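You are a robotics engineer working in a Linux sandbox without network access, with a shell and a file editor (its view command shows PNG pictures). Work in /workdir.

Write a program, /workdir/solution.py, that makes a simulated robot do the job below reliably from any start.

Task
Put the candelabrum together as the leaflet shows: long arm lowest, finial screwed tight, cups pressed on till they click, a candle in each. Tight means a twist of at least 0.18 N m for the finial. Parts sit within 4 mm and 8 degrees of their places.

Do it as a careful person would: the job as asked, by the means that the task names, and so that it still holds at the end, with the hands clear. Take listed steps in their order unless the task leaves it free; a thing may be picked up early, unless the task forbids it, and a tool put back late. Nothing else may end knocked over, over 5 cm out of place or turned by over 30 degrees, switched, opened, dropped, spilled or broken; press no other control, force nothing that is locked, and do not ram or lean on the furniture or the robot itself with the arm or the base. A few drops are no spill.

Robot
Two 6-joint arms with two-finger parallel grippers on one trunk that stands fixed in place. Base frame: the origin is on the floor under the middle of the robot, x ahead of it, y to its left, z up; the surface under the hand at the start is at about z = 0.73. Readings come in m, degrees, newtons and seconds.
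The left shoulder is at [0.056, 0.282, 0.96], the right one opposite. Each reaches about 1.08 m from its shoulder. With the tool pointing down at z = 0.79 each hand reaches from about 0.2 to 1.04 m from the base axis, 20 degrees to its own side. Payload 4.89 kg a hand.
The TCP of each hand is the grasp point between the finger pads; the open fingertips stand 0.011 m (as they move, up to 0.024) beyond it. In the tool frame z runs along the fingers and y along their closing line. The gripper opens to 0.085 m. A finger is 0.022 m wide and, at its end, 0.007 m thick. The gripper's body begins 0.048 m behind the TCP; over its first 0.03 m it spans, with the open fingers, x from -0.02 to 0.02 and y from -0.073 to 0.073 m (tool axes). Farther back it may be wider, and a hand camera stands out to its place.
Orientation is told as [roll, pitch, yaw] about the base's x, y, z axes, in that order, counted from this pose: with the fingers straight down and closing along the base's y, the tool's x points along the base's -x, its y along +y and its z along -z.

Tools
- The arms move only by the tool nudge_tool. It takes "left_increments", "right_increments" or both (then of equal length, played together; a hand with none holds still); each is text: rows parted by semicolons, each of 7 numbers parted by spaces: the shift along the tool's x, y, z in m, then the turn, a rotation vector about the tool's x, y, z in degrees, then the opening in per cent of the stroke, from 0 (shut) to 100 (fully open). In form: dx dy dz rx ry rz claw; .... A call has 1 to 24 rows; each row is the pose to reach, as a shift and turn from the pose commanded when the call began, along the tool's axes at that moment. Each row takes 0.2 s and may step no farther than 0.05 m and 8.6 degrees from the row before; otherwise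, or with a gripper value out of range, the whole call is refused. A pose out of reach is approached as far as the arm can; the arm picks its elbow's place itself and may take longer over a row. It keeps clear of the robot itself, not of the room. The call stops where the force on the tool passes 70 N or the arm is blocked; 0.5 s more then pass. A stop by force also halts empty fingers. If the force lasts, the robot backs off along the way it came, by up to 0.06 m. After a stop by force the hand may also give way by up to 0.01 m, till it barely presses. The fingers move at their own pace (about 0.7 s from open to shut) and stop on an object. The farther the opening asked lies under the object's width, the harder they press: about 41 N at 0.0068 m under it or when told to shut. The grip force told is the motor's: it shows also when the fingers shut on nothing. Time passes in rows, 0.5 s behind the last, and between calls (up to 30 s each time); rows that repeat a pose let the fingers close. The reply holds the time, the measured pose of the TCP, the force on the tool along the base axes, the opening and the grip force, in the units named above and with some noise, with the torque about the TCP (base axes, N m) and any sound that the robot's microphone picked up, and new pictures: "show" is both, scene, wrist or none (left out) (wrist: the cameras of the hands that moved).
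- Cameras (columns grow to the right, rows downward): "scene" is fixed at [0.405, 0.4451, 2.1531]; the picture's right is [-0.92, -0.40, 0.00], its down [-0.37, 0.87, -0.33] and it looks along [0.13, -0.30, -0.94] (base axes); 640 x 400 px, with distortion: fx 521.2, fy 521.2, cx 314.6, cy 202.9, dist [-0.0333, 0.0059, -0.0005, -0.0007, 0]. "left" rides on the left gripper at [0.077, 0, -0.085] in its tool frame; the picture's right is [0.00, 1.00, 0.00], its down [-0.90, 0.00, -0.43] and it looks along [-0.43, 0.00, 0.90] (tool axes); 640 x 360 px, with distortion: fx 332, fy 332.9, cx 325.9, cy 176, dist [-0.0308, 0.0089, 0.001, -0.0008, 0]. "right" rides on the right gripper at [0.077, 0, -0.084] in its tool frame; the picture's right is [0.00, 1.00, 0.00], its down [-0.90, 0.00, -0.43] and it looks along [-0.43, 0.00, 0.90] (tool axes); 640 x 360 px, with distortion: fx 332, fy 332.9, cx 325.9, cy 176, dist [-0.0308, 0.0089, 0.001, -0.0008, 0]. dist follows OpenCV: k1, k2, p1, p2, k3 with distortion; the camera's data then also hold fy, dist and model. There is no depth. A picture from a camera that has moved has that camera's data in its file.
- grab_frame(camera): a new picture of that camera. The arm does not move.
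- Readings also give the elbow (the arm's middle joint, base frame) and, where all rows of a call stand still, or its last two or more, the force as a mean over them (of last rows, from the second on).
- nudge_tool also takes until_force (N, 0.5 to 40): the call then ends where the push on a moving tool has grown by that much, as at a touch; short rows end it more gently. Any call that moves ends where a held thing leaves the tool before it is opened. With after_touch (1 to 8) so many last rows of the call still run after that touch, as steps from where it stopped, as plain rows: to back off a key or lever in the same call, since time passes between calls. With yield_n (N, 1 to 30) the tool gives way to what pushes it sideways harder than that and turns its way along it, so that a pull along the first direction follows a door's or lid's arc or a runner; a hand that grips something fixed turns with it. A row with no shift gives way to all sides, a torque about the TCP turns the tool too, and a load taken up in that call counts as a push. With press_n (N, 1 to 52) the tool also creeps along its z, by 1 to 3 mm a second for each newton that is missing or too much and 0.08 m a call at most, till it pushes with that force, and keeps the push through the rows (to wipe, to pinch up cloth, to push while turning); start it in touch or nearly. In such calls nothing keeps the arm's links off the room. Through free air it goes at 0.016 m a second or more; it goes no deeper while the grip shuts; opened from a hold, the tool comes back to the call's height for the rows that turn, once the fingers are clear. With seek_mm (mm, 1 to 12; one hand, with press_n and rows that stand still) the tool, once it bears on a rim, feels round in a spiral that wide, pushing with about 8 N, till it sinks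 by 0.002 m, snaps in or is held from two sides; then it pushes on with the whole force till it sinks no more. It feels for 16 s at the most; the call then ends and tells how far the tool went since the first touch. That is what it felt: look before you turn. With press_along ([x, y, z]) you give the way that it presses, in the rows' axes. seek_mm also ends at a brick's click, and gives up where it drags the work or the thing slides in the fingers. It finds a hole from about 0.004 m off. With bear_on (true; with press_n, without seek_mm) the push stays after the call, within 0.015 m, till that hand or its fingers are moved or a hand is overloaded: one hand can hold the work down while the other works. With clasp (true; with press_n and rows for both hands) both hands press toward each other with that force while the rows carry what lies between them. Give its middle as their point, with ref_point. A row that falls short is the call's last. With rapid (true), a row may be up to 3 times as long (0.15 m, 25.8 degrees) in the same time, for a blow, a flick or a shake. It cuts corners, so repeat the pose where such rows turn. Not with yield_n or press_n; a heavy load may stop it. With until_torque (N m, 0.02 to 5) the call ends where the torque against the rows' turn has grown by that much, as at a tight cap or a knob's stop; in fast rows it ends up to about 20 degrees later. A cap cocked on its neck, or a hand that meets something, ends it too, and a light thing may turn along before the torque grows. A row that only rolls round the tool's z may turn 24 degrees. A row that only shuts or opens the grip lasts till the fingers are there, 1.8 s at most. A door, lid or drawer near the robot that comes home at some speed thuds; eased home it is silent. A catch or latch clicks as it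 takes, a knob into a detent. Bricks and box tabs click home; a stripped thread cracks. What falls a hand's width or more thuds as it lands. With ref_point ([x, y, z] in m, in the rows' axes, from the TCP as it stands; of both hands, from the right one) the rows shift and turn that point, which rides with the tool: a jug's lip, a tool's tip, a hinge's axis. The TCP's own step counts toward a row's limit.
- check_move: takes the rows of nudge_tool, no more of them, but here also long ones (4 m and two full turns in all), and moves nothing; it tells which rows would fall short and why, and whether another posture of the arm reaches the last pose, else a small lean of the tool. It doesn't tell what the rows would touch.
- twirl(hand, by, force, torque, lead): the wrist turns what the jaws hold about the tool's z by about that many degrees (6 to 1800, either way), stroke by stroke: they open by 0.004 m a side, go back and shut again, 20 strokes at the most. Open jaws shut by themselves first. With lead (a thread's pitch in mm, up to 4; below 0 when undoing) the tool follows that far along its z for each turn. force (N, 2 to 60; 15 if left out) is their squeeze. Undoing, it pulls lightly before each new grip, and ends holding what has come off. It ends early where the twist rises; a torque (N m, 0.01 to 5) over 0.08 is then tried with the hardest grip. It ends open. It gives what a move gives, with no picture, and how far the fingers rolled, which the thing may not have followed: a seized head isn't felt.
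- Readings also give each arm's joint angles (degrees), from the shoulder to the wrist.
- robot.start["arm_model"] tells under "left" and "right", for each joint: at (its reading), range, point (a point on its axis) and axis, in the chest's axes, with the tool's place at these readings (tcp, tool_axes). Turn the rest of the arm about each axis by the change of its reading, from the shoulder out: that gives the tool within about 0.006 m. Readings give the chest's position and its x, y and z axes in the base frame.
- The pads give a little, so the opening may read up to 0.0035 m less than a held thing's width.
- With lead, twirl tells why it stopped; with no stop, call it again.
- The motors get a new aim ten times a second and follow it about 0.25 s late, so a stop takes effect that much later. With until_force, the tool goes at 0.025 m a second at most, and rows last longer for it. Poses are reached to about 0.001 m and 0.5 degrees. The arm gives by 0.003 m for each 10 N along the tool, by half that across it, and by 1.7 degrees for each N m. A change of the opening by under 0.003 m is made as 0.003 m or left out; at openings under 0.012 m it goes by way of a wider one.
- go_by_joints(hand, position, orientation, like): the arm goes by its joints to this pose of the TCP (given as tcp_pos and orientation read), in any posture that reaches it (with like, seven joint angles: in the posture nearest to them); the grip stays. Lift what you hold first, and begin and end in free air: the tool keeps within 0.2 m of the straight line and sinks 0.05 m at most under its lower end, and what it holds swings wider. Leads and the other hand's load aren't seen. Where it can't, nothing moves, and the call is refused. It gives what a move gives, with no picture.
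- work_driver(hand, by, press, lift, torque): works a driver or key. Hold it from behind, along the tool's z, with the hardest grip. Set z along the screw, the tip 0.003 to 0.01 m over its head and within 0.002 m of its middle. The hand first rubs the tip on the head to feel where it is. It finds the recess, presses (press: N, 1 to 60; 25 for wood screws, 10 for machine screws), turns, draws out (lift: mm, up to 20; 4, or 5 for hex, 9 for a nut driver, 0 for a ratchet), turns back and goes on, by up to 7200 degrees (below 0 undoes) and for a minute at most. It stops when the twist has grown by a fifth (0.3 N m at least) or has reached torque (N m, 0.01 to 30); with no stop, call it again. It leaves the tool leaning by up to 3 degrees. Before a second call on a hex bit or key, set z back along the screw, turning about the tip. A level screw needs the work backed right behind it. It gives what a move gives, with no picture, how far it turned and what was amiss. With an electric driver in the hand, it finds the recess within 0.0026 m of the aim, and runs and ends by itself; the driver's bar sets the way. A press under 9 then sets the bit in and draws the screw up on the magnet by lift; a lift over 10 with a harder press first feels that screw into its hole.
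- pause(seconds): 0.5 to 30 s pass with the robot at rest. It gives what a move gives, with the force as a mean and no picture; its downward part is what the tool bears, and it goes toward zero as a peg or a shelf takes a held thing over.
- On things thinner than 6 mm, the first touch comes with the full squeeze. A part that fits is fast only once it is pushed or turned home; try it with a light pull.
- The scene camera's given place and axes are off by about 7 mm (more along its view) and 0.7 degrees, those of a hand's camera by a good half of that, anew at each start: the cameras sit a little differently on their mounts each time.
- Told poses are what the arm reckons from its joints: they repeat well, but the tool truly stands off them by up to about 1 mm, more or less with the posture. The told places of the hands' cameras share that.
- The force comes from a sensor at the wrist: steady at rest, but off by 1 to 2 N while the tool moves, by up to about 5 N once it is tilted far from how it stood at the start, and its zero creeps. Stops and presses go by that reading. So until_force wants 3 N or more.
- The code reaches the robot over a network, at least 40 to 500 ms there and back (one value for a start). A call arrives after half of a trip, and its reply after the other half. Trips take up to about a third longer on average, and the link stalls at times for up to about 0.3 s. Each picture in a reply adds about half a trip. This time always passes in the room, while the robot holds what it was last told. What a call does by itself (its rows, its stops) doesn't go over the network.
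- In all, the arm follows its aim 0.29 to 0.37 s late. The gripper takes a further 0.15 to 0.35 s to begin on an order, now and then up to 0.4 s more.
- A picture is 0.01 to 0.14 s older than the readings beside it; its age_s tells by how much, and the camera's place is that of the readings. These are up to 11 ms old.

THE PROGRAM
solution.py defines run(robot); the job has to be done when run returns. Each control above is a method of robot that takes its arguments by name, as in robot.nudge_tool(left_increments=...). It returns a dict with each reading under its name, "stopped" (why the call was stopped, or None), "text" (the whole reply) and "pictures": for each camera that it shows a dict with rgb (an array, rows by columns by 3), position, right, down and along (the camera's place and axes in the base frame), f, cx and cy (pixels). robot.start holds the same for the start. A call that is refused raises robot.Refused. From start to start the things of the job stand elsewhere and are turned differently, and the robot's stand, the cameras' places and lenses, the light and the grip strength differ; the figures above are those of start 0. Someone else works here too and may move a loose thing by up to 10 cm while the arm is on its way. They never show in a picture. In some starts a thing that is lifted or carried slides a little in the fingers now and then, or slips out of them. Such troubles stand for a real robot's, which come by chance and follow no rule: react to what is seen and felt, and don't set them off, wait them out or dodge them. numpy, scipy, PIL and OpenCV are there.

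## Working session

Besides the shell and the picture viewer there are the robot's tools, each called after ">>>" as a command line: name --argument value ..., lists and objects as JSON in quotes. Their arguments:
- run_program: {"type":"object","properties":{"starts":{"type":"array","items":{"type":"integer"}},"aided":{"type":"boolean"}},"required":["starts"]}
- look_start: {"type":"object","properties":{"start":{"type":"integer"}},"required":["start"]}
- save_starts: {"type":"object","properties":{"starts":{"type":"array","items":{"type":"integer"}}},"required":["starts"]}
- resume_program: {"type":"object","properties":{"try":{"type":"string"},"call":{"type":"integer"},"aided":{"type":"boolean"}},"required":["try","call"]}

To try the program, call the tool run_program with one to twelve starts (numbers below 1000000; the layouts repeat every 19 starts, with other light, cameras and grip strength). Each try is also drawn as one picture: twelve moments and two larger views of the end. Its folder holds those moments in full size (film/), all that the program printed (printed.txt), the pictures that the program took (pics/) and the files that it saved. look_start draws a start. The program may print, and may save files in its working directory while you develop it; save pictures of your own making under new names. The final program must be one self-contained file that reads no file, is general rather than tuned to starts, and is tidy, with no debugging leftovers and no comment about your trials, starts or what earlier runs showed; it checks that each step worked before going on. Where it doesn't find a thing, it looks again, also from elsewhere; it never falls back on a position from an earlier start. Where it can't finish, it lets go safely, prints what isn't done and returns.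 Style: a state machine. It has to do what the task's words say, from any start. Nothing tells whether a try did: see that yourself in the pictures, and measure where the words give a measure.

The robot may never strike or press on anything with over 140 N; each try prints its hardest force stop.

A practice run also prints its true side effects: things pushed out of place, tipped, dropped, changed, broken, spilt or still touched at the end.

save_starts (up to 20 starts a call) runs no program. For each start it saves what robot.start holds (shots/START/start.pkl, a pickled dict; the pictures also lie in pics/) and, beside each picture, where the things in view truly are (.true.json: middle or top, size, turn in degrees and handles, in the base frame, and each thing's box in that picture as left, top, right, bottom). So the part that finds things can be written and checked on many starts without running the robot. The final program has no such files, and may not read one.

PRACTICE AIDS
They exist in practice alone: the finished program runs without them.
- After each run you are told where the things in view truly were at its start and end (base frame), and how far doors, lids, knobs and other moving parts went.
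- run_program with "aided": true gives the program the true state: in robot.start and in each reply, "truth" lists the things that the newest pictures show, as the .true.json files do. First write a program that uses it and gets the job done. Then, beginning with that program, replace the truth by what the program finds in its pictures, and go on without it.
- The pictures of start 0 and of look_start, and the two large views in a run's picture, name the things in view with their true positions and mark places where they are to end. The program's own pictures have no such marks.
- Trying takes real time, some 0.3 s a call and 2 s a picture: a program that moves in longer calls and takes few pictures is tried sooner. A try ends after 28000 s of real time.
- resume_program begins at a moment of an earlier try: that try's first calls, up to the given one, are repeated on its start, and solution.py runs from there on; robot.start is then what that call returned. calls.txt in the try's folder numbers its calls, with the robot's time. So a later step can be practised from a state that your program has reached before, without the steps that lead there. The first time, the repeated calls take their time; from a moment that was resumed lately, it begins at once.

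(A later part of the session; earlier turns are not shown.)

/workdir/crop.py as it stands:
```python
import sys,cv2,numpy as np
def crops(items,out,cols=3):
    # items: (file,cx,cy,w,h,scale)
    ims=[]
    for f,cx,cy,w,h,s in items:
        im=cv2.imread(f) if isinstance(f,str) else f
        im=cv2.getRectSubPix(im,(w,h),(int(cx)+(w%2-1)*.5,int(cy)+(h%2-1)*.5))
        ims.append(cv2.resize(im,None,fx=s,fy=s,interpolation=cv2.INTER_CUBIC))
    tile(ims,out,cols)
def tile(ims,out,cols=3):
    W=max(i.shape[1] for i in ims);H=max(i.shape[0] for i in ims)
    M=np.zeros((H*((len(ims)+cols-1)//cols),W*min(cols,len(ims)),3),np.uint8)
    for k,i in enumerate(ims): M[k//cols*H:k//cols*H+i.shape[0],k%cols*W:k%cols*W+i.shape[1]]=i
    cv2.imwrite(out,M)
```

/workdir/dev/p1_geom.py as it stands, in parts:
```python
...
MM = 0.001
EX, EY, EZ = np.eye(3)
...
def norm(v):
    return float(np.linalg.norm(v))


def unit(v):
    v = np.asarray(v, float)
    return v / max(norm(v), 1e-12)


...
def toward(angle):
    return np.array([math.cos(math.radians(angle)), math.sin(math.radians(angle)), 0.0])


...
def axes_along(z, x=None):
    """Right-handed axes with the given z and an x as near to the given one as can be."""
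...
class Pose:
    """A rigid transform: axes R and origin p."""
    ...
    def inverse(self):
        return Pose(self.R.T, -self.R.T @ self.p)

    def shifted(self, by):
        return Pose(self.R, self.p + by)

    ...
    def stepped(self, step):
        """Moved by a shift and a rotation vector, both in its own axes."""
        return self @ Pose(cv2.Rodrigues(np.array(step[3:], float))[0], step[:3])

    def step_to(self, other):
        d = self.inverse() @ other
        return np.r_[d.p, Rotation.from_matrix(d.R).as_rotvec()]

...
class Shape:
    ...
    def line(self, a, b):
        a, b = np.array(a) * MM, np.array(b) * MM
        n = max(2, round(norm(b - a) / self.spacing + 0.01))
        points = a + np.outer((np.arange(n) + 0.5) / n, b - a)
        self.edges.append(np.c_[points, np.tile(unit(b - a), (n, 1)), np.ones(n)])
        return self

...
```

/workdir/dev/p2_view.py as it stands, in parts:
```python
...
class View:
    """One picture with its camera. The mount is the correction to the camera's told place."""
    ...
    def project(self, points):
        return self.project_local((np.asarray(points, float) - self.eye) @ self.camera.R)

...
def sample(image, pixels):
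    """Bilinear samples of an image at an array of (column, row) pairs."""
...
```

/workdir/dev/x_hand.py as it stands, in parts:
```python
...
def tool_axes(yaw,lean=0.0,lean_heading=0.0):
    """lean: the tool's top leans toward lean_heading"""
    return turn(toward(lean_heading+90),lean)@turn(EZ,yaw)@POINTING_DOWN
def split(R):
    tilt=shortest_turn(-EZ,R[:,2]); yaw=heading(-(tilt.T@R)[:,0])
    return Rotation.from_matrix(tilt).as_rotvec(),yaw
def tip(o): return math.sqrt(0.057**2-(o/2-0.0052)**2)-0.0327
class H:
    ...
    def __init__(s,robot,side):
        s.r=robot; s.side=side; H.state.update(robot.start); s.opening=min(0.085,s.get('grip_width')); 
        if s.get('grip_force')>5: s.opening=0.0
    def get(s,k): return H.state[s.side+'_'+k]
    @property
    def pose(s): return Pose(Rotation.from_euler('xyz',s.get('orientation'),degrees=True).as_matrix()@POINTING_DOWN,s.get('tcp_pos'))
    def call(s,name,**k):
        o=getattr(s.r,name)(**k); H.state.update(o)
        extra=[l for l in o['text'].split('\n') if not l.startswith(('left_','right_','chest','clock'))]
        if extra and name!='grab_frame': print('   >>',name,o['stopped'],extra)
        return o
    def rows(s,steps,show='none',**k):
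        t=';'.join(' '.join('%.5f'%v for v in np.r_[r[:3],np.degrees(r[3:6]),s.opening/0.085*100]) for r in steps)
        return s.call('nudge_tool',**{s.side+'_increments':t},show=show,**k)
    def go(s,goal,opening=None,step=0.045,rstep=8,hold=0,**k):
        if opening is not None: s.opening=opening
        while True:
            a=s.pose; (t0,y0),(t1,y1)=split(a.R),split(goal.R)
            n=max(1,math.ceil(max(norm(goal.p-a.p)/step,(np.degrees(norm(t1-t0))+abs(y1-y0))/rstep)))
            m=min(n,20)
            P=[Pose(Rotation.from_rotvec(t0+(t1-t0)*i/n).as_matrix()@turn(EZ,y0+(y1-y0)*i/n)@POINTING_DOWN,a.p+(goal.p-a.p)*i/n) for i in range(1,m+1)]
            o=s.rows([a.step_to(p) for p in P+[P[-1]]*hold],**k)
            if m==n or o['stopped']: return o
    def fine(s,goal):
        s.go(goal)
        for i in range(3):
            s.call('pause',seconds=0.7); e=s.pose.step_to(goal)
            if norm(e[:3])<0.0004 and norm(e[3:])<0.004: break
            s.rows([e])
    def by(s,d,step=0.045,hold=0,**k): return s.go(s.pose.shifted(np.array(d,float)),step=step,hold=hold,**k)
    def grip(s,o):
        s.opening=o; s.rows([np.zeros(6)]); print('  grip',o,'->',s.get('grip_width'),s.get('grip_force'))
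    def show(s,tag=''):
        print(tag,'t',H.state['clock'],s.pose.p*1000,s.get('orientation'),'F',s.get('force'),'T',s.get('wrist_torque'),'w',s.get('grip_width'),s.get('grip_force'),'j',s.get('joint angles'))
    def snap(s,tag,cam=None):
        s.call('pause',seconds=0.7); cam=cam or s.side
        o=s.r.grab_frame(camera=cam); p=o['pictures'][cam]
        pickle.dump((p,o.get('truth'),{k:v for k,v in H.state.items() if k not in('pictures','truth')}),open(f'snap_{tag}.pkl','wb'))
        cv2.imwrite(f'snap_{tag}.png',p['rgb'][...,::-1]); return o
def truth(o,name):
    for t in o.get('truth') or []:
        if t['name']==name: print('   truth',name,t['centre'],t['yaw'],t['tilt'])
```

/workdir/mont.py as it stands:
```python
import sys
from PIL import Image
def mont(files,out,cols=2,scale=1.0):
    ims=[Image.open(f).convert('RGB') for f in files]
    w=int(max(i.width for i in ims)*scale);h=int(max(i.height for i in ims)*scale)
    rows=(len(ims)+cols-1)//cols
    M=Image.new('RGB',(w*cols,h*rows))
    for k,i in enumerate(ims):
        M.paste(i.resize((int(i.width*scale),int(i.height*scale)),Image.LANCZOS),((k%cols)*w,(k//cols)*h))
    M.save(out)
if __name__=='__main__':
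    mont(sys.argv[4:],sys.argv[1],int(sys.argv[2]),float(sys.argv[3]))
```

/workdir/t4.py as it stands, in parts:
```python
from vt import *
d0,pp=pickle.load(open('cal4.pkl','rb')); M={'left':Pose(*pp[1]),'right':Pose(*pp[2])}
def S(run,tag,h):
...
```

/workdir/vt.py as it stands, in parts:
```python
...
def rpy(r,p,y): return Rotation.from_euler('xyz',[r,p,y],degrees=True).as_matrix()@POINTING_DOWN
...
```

View /workdir/v/a.png

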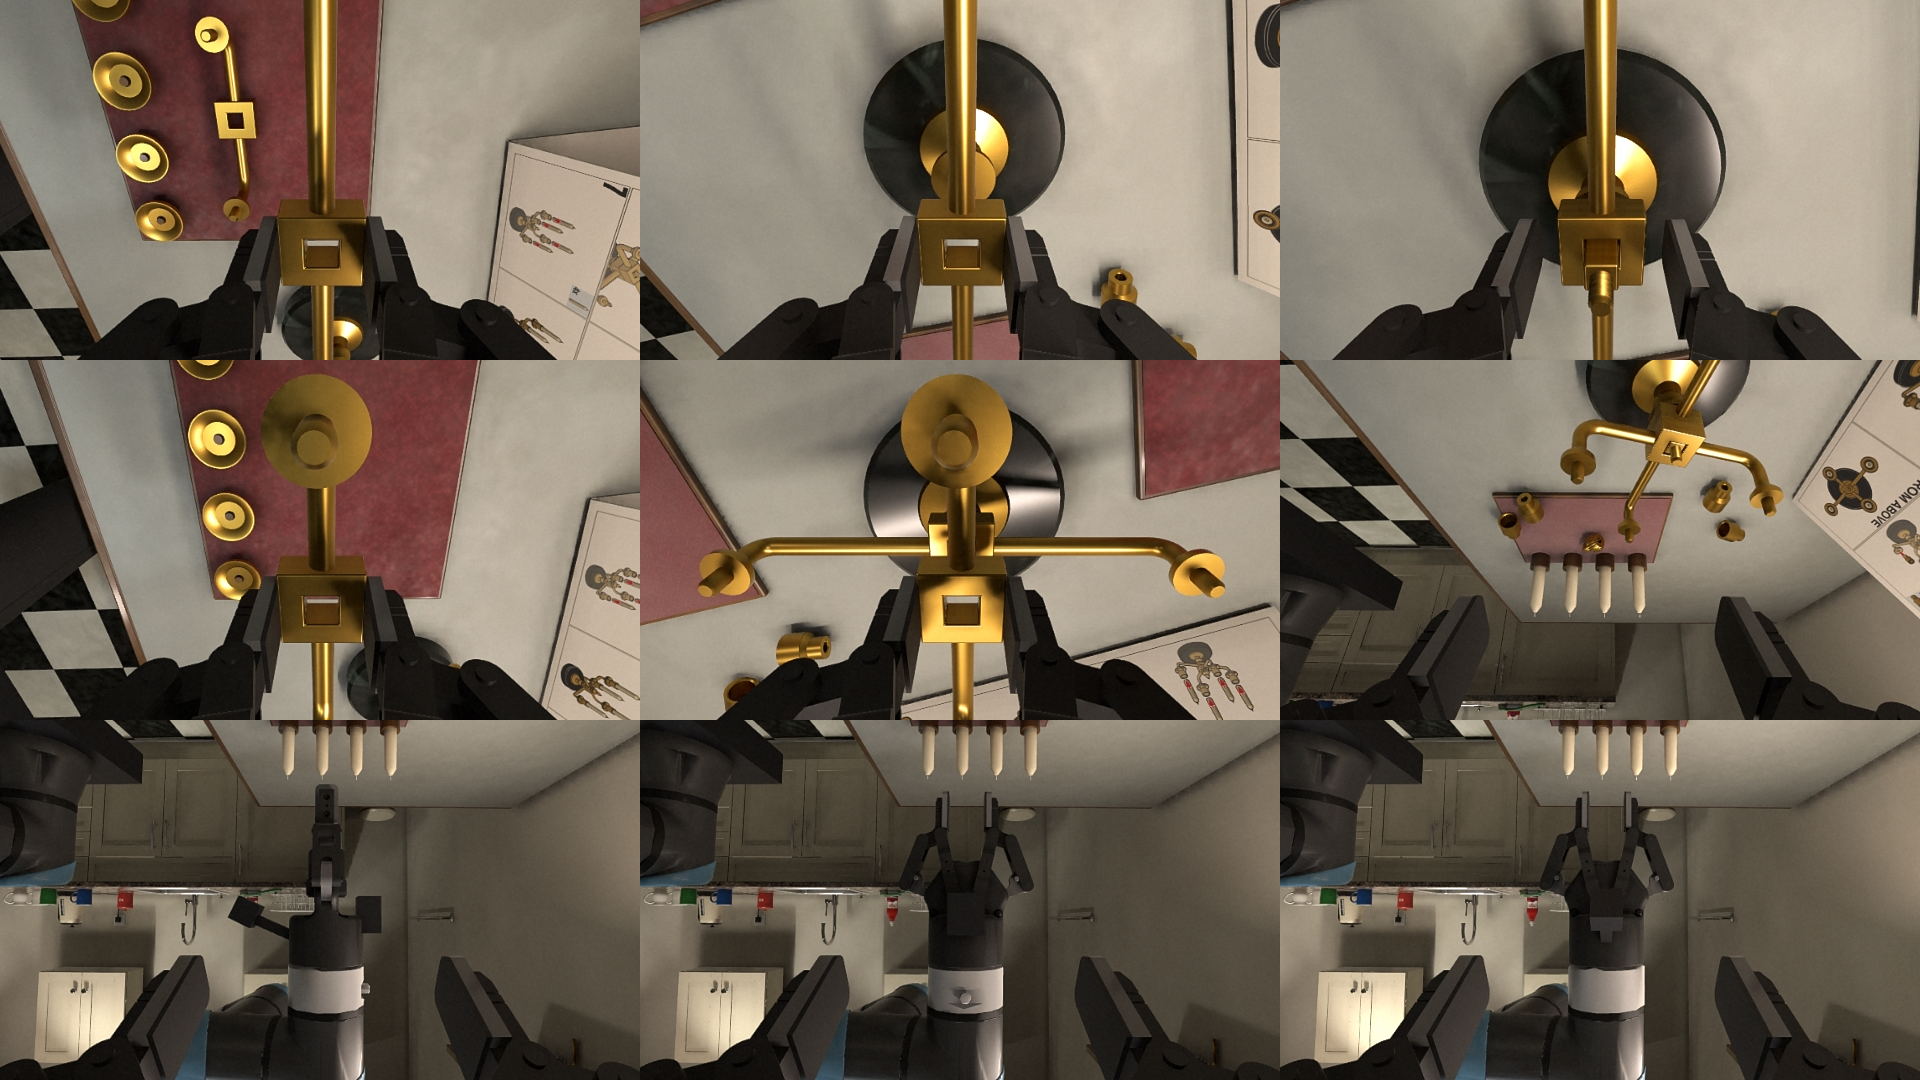

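```bash
cd /workdir; cat > t5.py <<'E'
from vt import *
d0,pp=pickle.load(open('cal4.pkl','rb')); M={'left':Pose(*pp[1]).stepped([0,0,0,0,0,.012]),'right':Pose(*pp[2])}
ims=[]
for tag,ax in (('g0',0),('g-90',1)):
    p,_,last=pickle.load(open(f'runs/006_start3/snap_{tag}.pkl','rb')); v=View(p,M['left'])
    T=Pose(rpy(*last['right_orientation']),last['right_tcp_pos'])
    a=np.arange(-130,130,1/3)*MM; z=np.arange(40,-280,-1/3)*MM
    A,Z=np.meshgrid(a,z); P=np.zeros(A.shape+(3,)); P[...,ax]=A; P[...,2]=Z
    im=np.clip(255*(sample(p['rgb'].astype(np.float32),v.project(T(P)))/255)**0.6,0,255).astype(np.uint8)[...,::-1].copy()
    for k in range(-120,130,20): cv2.line(im,((k+130)*3,0),((k+130)*3,960),(0,160,0),1); cv2.putText(im,str(k),((k+130)*3+2,12),0,.4,(0,255,255))
    for k in range(20,-280,-20): cv2.line(im,(0,(40-k)*3),(780,(40-k)*3),(0,160,0),1); cv2.putText(im,str(k),(2,(40-k)*3-2),0,.4,(0,255,255))
    ims.append(im)
tile(ims,'v/a.png',2)
E
python3 t5.py
```

```text
(no output)
```

View /workdir/v/a.png

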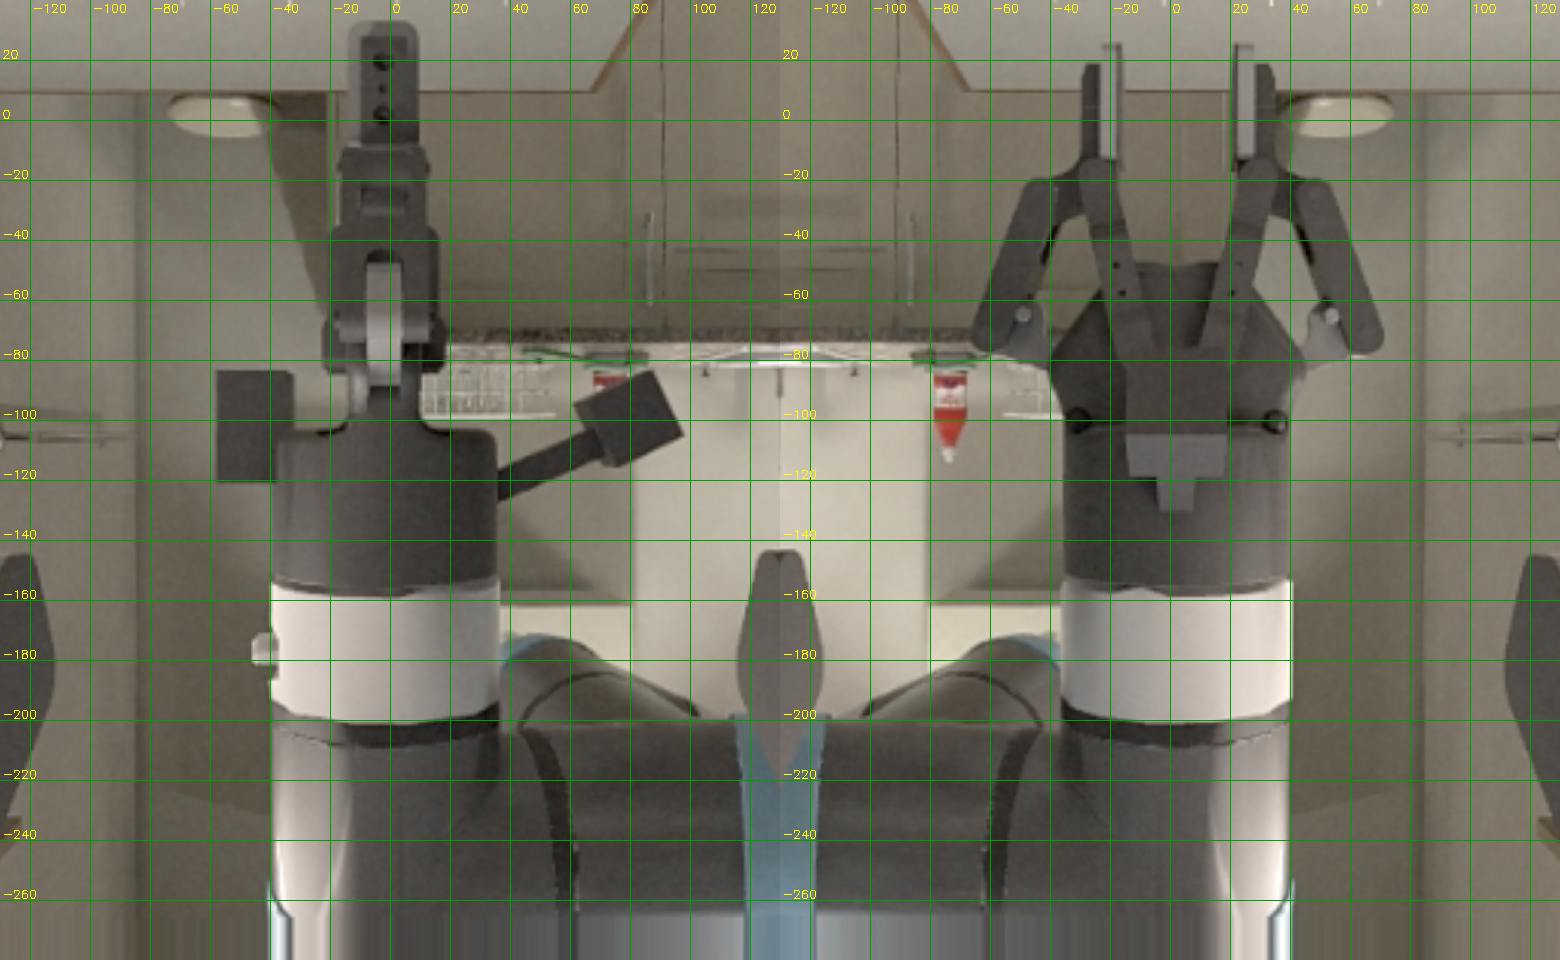

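```bash
cd /workdir; python3 - <<'E'
s=open('dev/x_hand.py').read()
s=s.replace("        if s.get('grip_force')>5: s.opening=0.0\n","        if s.get('grip_force')>5: s.opening=0.0\n        s.aim=s.pose\n")
s=s.replace("not l.startswith(('left_','right_','chest','clock'))]","not l.startswith(('left_','right_','chest','clock','left joints','right joints'))]")
s=s.replace("print('   >>',name,o['stopped'],extra)","print('   >>',name,[e[:260] for e in extra])")
s=s.replace("""        return s.call('nudge_tool',**{s.side+'_increments':t},show=show,**k)
""","""        o=s.call('nudge_tool',**{s.side+'_increments':t},show=show,**k)
        s.aim=s.pose if (o['stopped'] or 'press_n' in k or 'yield_n' in k) else s.aim.stepped(steps[-1])
        return o
""")
s=s.replace("a=s.pose; (t0","a=s.aim; (t0").replace("s.go(s.pose.shifted(np","s.go(s.aim.shifted(np")
a=s.index("    def fine("); b=s.index("    def by(")
s=s[:a]+"""    def fine(s,goal):
        s.go(goal)
        for i in range(2):
            s.call('pause',seconds=0.7); e=s.aim.step_to(s.pose)
            if norm(e[:3])<0.0008 and norm(e[3:])<0.006: break
            print('  fine',e[:3]*1000,np.degrees(e[3:])); s.aim=s.aim.stepped(e*.7); s.go(goal)
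"""+s[b:]
s+='''
def stand(R,base,a,rad,ac,hc,spot,phi=58,name=''):
    """lying part with origin base, axis a -> stand it at spot"""
    h=unit(-EZ+a*a[2]); ph=math.radians(phi)
    z=-math.cos(ph)*a+math.sin(ph)*h; x=math.sin(ph)*a+math.cos(ph)*h
    G=Pose(axes_along(z,x),base+ac*a+hc*h-z*tip(2*rad))
    print('grasp',G.p,split(G.R))
    R.go(G.shifted(EZ*0.15),2*rad+0.016); R.go(G.stepped([0,0,-0.04,0,0,0])); R.fine(G); R.grip(0.015); R.show('g')
    held=R.pose.inverse()@Pose(axes_along(a),base)
    R.by([0,0,0.16]); R.snap(name+'held')
    Rt=tool_axes(-90,phi,-90); T=Pose(Rt,spot-Rt@held.p)
    R.go(T.shifted(EZ*0.16)); R.show('above'); R.fine(T.shifted(EZ*0.01)); R.go(T.shifted(-EZ*0.004),step=0.002,until_force=4); R.show('set'); print('dz',R.pose.p[2]-T.p[2])
    R.grip(2*rad+0.014); R.go(R.aim.stepped([0,0,-0.03,0,0,0]).shifted(EZ*0.04)); o=R.snap(name+'stood'); truth(o,name[:-1]); R.by([0,0,0.05])
'''
open('dev/x_hand.py','w').write(s)
E
cat > dev/e5.py <<'E'
def run(robot):
    L,R=H(robot,'left'),H(robot,'right')
    F=np.array([0.6502,-0.0602,0.73])
    R.go(Pose(tool_axes(0),[0.6,-0.35,1.0]))
    a=toward(-133); base=np.array([0.5909,-0.3338,0.7515])
    # plain pick, camera away from the candles
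    G=Pose(tool_axes(-133),base+a*0.010+EZ*(tip(.027)-0.009))
    R.go(G.shifted(EZ*0.15),0.042); R.fine(G); R.grip(0.015); R.by([0,0,0.15]); R.snap('fheld')
    spot=np.array([0.57,-0.56,0.73])
    G=Pose(tool_axes(-90),spot+EZ*(0.0135+tip(.027)-0.009))
    R.go(G.shifted(EZ*0.15)); R.go(G.shifted(EZ*0.008)); R.go(G.shifted(-EZ*0.004),step=0.002,until_force=4); R.show('laid'); R.grip(0.04); R.by([0,0,0.06]); truth(R.snap('flaid'),'finial')
    R.by([0,0,0.1])
E
cat dev/p1_geom.py dev/x_hand.py dev/e5.py > solution.py
```

```text
(no output)
```

>>> resume_program --try "006_start3" --call 76 --aided true

```text
start 3: the program ran to its end; ended at 137 s after 18 calls; force stops 0; side effects: none; picture: runs/007_start3/film.png
truly, at the start (base frame, m): candelabrum foot middle [0.65, -0.061, 0.785], turned -105.0 degrees; long arm middle [0.64, 0.194, 0.761], turned -91.0 degrees; short arm middle [0.565, 0.195, 0.766], turned -91.0 degrees; drip pan middle [0.482, 0.295, 0.751], turned -91.0 degrees; dinner candle middle [0.485, -0.42, 0.788], turned -90.0 degrees; drip pan middle [0.481, 0.229, 0.751], turned -91.0 degrees; dinner candle middle [0.542, -0.42, 0.788], turned -90.0 degrees; drip pan middle [0.48, 0.163, 0.751], turned -91.0 degrees; dinner candle middle [0.599, -0.42, 0.788], turned -90.0 degrees; drip pan middle [0.479, 0.097, 0.751], turned -91.0 degrees; dinner candle middle [0.656, -0.42, 0.788], turned -90.0 degrees; finial middle [0.577, -0.35, 0.751], turned -43.0 degrees; candle cup middle [0.465, -0.295, 0.752], turned 178.0 degrees; candle cup middle [0.501, -0.244, 0.752], turned 9.0 degrees; candle cup middle [0.745, -0.228, 0.744], turned -7.0 degrees; candle cup middle [0.792, -0.321, 0.744], turned -119.0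 degrees
truly, at the end (base frame, m): candelabrum foot middle [0.65, -0.061, 0.785], turned -105.0 degrees; long arm middle [0.65, -0.061, 0.823], turned -105.0 degrees; short arm middle [0.65, -0.06, 0.842], turned -15.0 degrees; drip pan middle [0.482, 0.295, 0.751], turned -91.0 degrees; dinner candle middle [0.485, -0.42, 0.788], turned -90.0 degrees; drip pan middle [0.481, 0.229, 0.751], turned -91.0 degrees; dinner candle middle [0.542, -0.42, 0.788], turned -90.0 degrees; drip pan middle [0.48, 0.163, 0.751], turned -91.0 degrees; dinner candle middle [0.599, -0.42, 0.788], turned -90.0 degrees; drip pan middle [0.479, 0.097, 0.751], turned -91.0 degrees; dinner candle middle [0.656, -0.42, 0.788], turned -90.0 degrees; finial middle [0.569, -0.572, 0.743], turned 0.0 degrees; candle cup middle [0.465, -0.295, 0.752], turned 178.0 degrees; candle cup middle [0.501, -0.244, 0.752], turned 9.0 degrees; candle cup middle [0.745, -0.228, 0.744], turned -7.0 degrees; candle cup middle [0.792, -0.321, 0.744], turned -119.0 degrees
  fine [ 0.789  0.386 -0.108] [-0.2  0.1  0. ]
  grip 0.015 -> 0.0275 43.7
   >> nudge_tool ["stopped in row 7 (right hand): the force on the tool changed by as much as was asked; the commanded pose now lies on the row's line, as far along as the tool got"]
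laid t 131.8 [ 569.3 -559.8  758.4] [0.1, -0.1, -90.1] F [-0.5, -1.1, 0.1] T [0.13, -0.09, 0.01] w 0.0275 43.5 j [-30.0, 28.6, 0.0, 119.5, 148.3, 90.0, 60.1]
  grip 0.04 -> 0.0396 0.1
   truth finial [0.569, -0.572, 0.743] 0.0 90
```

```bash
cd /workdir; cat > dev/e5.py <<'E'
def run(robot):
    L,R=H(robot,'left'),H(robot,'right')
    F=np.array([0.6502,-0.0602,0.73])
    a=toward(-90); base=np.array([0.569,-0.572+0.0205,0.7435])
    spot=np.array([0.57,-0.56,0.73])
    stand(R,base,a,0.0135,0.0115,0.006,spot,name='finial0')
    G=Pose(tool_axes(90),spot+EZ*(tip(.027)+0.003))
    R.go(G.shifted(EZ*0.08),0.042); R.snap('ftop'); R.fine(G); R.snap('fpre'); R.grip(0.015); R.by([0,0,0.17]); R.snap('fheld2')
    G=Pose(tool_axes(0),F+EZ*(tip(.027)+0.003))
    R.go(G.shifted(EZ*0.17)); R.fine(G.shifted(EZ*0.116)); R.snap('fover'); R.go(G.shifted(EZ*0.095),step=0.002,until_force=4); R.show('on stud'); print('bottom at',(R.pose.p-G.p)*1000)
    truth(R.snap('fon'),'finial')
E
cat dev/p1_geom.py dev/x_hand.py dev/e5.py > solution.py; sed -i 's/print(.grasp.,G.p,split(G.R))/print("grasp",G.p,split(G.R))/' solution.py; python3 - <<'E'
exec(open('/workdir/solution.py').read())
a=toward(-90);h=-EZ;ph=math.radians(58)
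print(split(axes_along(-math.cos(ph)*a+math.sin(ph)*h,math.sin(ph)*a+math.cos(ph)*h)))
print(axes_along(-math.cos(ph)*a+math.sin(ph)*h,math.sin(ph)*a+math.cos(ph)*h)); print(tool_axes(-90,58,-90))
E
```

```text
(array([0.559, 0.   , 0.   ]), 90.00000000000001)
[[ 0.    -1.    -0.   ]
 [-0.848 -0.     0.53 ]
 [-0.53   0.    -0.848]]
[[-0.     1.     0.   ]
 [ 0.53   0.     0.848]
 [ 0.848  0.    -0.53 ]]
```

>>> resume_program --try "007_start3" --call 94 --aided true

```text
start 3: the program ran to its end; ended at 205 s after 44 calls; force stops 0; side effects: finial is still touched; picture: runs/008_start3/film.png
truly, at the start (base frame, m): candelabrum foot middle [0.65, -0.061, 0.785], turned -105.0 degrees; long arm middle [0.64, 0.194, 0.761], turned -91.0 degrees; short arm middle [0.565, 0.195, 0.766], turned -91.0 degrees; drip pan middle [0.482, 0.295, 0.751], turned -91.0 degrees; dinner candle middle [0.485, -0.42, 0.788], turned -90.0 degrees; drip pan middle [0.481, 0.229, 0.751], turned -91.0 degrees; dinner candle middle [0.542, -0.42, 0.788], turned -90.0 degrees; drip pan middle [0.48, 0.163, 0.751], turned -91.0 degrees; dinner candle middle [0.599, -0.42, 0.788], turned -90.0 degrees; drip pan middle [0.479, 0.097, 0.751], turned -91.0 degrees; dinner candle middle [0.656, -0.42, 0.788], turned -90.0 degrees; finial middle [0.577, -0.35, 0.751], turned -43.0 degrees; candle cup middle [0.465, -0.295, 0.752], turned 178.0 degrees; candle cup middle [0.501, -0.244, 0.752], turned 9.0 degrees; candle cup middle [0.745, -0.228, 0.744], turned -7.0 degrees; candle cup middle [0.792, -0.321, 0.744], turned -119.0 degrees
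truly, at the end (base frame, m): candelabrum foot middle [0.65, -0.061, 0.785], turned -105.0 degrees; long arm middle [0.65, -0.061, 0.823], turned -105.0 degrees; short arm middle [0.65, -0.061, 0.842], turned -15.0 degrees; drip pan middle [0.482, 0.295, 0.751], turned -91.0 degrees; dinner candle middle [0.485, -0.42, 0.788], turned -90.0 degrees; drip pan middle [0.481, 0.229, 0.751], turned -91.0 degrees; dinner candle middle [0.542, -0.42, 0.788], turned -90.0 degrees; drip pan middle [0.48, 0.163, 0.751], turned -91.0 degrees; dinner candle middle [0.599, -0.42, 0.788], turned -90.0 degrees; drip pan middle [0.479, 0.097, 0.751], turned -91.0 degrees; dinner candle middle [0.656, -0.42, 0.788], turned -90.0 degrees; finial middle [0.65, -0.061, 0.856], turned 89.0 degrees; candle cup middle [0.465, -0.295, 0.752], turned 178.0 degrees; candle cup middle [0.501, -0.244, 0.752], turned 9.0 degrees; candle cup middle [0.745, -0.228, 0.744], turned -7.0 degrees; candle cup middle [0.792, -0.321, 0.744], turned -119.0 degrees
grasp [ 0.569 -0.576  0.758] (array([0.559, 0.   , 0.   ]), 90.00000000000001)
  fine [-0.56  -0.2    1.284] [ 0.  -0.3  0. ]
  grip 0.015 -> 0.0281 43.5
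g t 152.2 [ 569.1 -575.6  758.4] [0.0, -31.8, 90.0] F [-0.4, 1.7, 0.5] T [-0.23, 0.01, -0.01] w 0.0281 43.5 j [-42.4, 33.7, 0.0, 108.8, 119.9, 67.1, -137.0]
above t 162.2 [ 569.7 -575.5  914.6] [-0.2, 58.2, -90.1] F [0.5, 4.2, -2.5] T [-0.1, 0.11, 0.06] w 0.0281 44.2 j [-47.7, 30.3, 0.0, 91.8, 72.0, 55.2, 25.7]
   >> nudge_tool ["stopped in row 7 (right hand): the force on the tool changed by as much as was asked; the commanded pose now lies on the row's line, as far along as the tool got"]
set t 167.2 [ 569.8 -574.7  755.3] [-0.3, 58.3, -90.1] F [0.9, 4.2, 0.9] T [-0.18, 0.17, 0.09] w 0.0281 43.3 j [-47.6, 44.6, 0.0, 96.2, 90.5, 55.1, 25.6]
dz 0.0011481361193603767
  grip 0.041 -> 0.0411 0.0
   truth finial [0.569, -0.561, 0.75] 180.0 0
  grip 0.015 -> 0.0281 43.6
  fine [-0.6    0.2    2.092] [ 0.1 -0.2 -0.1]
  fine [-0.5    0.3    1.192] [ 0.1 -0.2 -0.1]
   >> nudge_tool ["stopped in row 7 (right hand): the force on the tool changed by as much as was asked; the commanded pose now lies on the row's line, as far along as the tool got"]
on stud t 203.8 [650.  -60.  862.1] [-0.1, 0.4, -0.4] F [-0.5, -0.3, 0.7] T [0.03, 0.02, 0.01] w 0.0281 43.6 j [20.2, 35.1, 0.0, 86.1, 120.8, 89.9, 20.6]
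bottom at [ -0.2     0.2   105.408]
   truth finial [0.65, -0.061, 0.856] 89.0 0
```

```bash
cd /workdir; R=$(ls -d runs/*|tail -1); python3 mont.py v/a.png 3 0.9 $R/snap_{finial0held,finial0stood,ftop,fpre,fheld2,fon}.png; tail -2 $R/calls.txt
```

```text
137 205.2 s pause
138 205.3 s grab_frame
```

View /workdir/v/a.png

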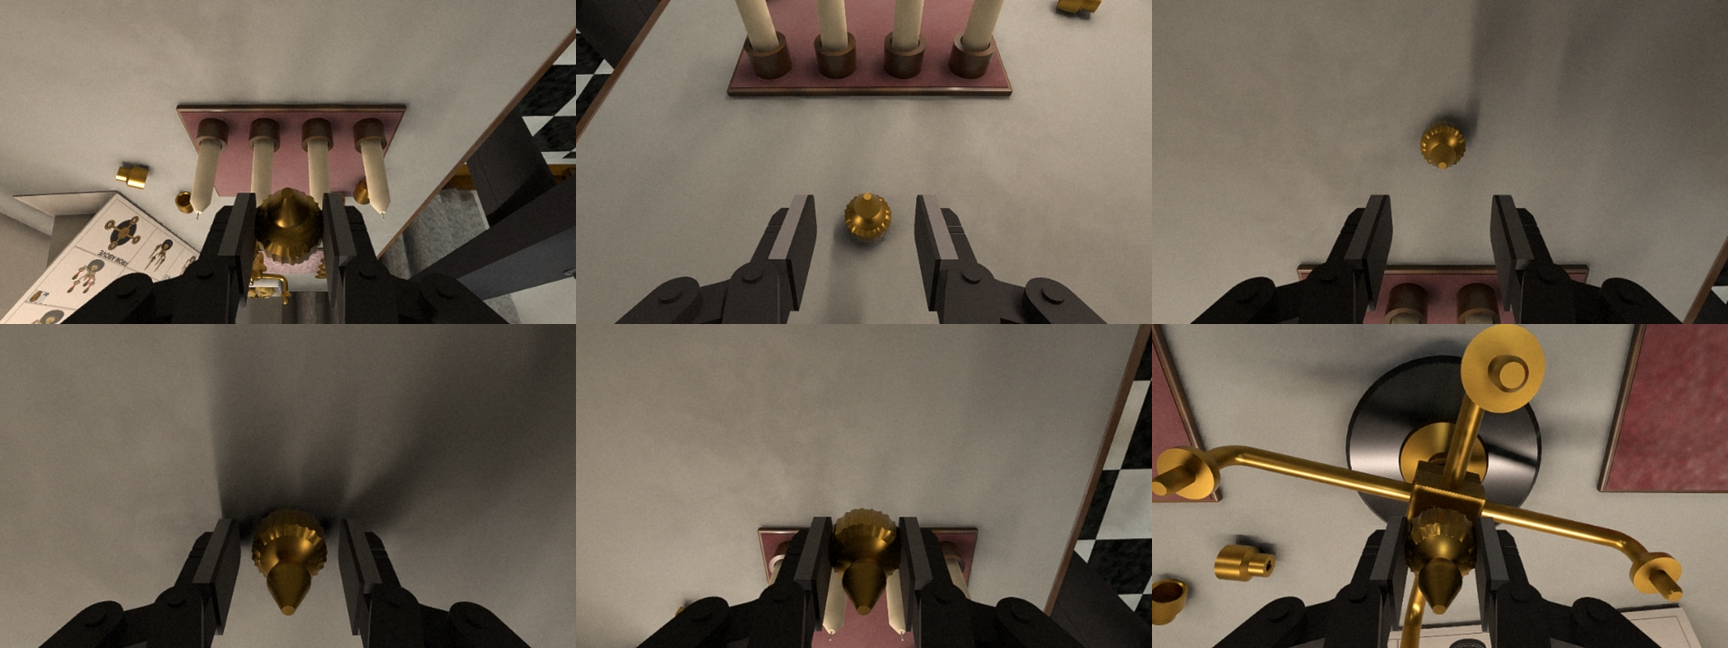

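```bash
cd /workdir; cat > dev/e5.py <<'E'
def run(robot):
    L,R=H(robot,'left'),H(robot,'right')
    for i in range(4):
        o=R.call('twirl',hand='right',by=720,lead=1.5,torque=0.25); R.show('tw'); print({k:v for k,v in o.items() if not k.startswith(('left','right','chest','text','pict','truth'))})
        q=R.snap(f'tw{i}'); truth(q,'finial'); truth(q,'candelabrum foot')
        if 'tight' in o['text'] or o['stopped']: break
E
cat dev/p1_geom.py dev/x_hand.py dev/e5.py > solution.py
```

```text
(no output)
```

>>> resume_program --try "008_start3" --call 138 --aided true

```text
start 3: the program ran to its end; ended at 387 s after 12 calls; force stops 0; side effects: none; picture: runs/009_start3/film.png
truly, at the start (base frame, m): candelabrum foot middle [0.65, -0.061, 0.785], turned -105.0 degrees; long arm middle [0.64, 0.194, 0.761], turned -91.0 degrees; short arm middle [0.565, 0.195, 0.766], turned -91.0 degrees; drip pan middle [0.482, 0.295, 0.751], turned -91.0 degrees; dinner candle middle [0.485, -0.42, 0.788], turned -90.0 degrees; drip pan middle [0.481, 0.229, 0.751], turned -91.0 degrees; dinner candle middle [0.542, -0.42, 0.788], turned -90.0 degrees; drip pan middle [0.48, 0.163, 0.751], turned -91.0 degrees; dinner candle middle [0.599, -0.42, 0.788], turned -90.0 degrees; drip pan middle [0.479, 0.097, 0.751], turned -91.0 degrees; dinner candle middle [0.656, -0.42, 0.788], turned -90.0 degrees; finial middle [0.577, -0.35, 0.751], turned -43.0 degrees; candle cup middle [0.465, -0.295, 0.752], turned 178.0 degrees; candle cup middle [0.501, -0.244, 0.752], turned 9.0 degrees; candle cup middle [0.745, -0.228, 0.744], turned -7.0 degrees; candle cup middle [0.792, -0.321, 0.744], turned -119.0 degrees
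truly, at the end (base frame, m): candelabrum foot middle [0.65, -0.061, 0.785], turned -105.0 degrees; long arm middle [0.65, -0.061, 0.823], turned -105.0 degrees; short arm middle [0.65, -0.061, 0.842], turned -15.0 degrees; drip pan middle [0.482, 0.295, 0.751], turned -91.0 degrees; drip pan middle [0.481, 0.229, 0.751], turned -91.0 degrees; drip pan middle [0.48, 0.163, 0.751], turned -91.0 degrees; drip pan middle [0.479, 0.097, 0.751], turned -91.0 degrees; dinner candle middle [0.656, -0.42, 0.788], turned -90.0 degrees; finial middle [0.65, -0.061, 0.848], turned 83.0 degrees; candle cup middle [0.465, -0.295, 0.752], turned 178.0 degrees; candle cup middle [0.501, -0.244, 0.752], turned 9.0 degrees; candle cup middle [0.745, -0.228, 0.744], turned -7.0 degrees; leaflet middle [0.926, -0.032, 0.863], turned -84.0 degrees; red parts board middle [0.565, 0.195, 0.741], turned -91.0 degrees; red parts board middle [0.57, -0.345, 0.746], turned -90.0 degrees; yellow napkin middle [0.687, 0.542, 0.753], its own corners [[0.674, 0.552, 0.737], [0.723, 0.477, 0.735], [0.692, 0.506, 0.776], [0.7, 0.594, 0.735]], 15% lying open
   >> twirl ['fingers rolled: 720.0', 'strokes: 6']
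tw t 259.0 [649.5 -60.  859.4] [-0.4, 0.8, 0.1] F [-0.8, 0.3, 0.8] T [-0.05, -0.11, 0.0] w 0.042 0.1 j [20.3, 35.4, 0.0, 85.8, 120.4, 90.1, 20.1]
{'stopped': None, 'clock': 259.0, 'fingers rolled': 720.0, 'strokes': 6}
   truth finial [0.65, -0.061, 0.853] 90.0 0
   truth candelabrum foot [0.65, -0.061, 0.785] -105.0 0
   >> twirl ['fingers rolled: 720.0', 'strokes: 6']
tw t 315.1 [649.9 -60.  856.6] [-0.9, 1.1, 0.7] F [-0.8, 0.5, 0.6] T [-0.09, -0.11, 0.0] w 0.042 0.0 j [20.4, 35.9, 0.0, 85.3, 119.9, 90.5, 19.7]
{'stopped': None, 'clock': 315.1, 'fingers rolled': 720.0, 'strokes': 6}
   truth finial [0.65, -0.061, 0.851] 90.0 0
   truth candelabrum foot [0.65, -0.061, 0.785] -105.0 0
   >> twirl ['fingers rolled: 720.0', 'strokes: 6']
tw t 369.6 [650.1 -59.5 853.1] [-1.7, 1.7, 0.7] F [-1.0, 0.3, 0.9] T [-0.07, -0.14, 0.0] w 0.042 0.0 j [20.6, 36.5, 0.0, 84.6, 119.0, 91.0, 19.9]
{'stopped': None, 'clock': 369.6, 'fingers rolled': 720.0, 'strokes': 6}
   truth finial [0.65, -0.061, 0.848] 90.0 0
   truth candelabrum foot [0.65, -0.061, 0.785] -105.0 0
   >> twirl ['fingers rolled: 21.0', 'strokes: 2', 'stopped: the twist at the wrist rose to the torque asked for']
tw t 385.7 [650.2 -59.7 852.8] [-1.5, 0.7, -23.8] F [-1.4, 0.1, 0.5] T [-0.05, -0.2, 0.0] w 0.042 0.1 j [20.4, 36.3, 0.0, 85.2, 119.9, 90.6, 44.2]
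{'stopped': 'the twist at the wrist rose to the torque asked for', 'clock': 385.7, 'fingers rolled': 21.0, 'strokes': 2}
   truth finial [0.65, -0.061, 0.848] 83.0 0
   truth candelabrum foot [0.65, -0.061, 0.785] -105.0 0
```

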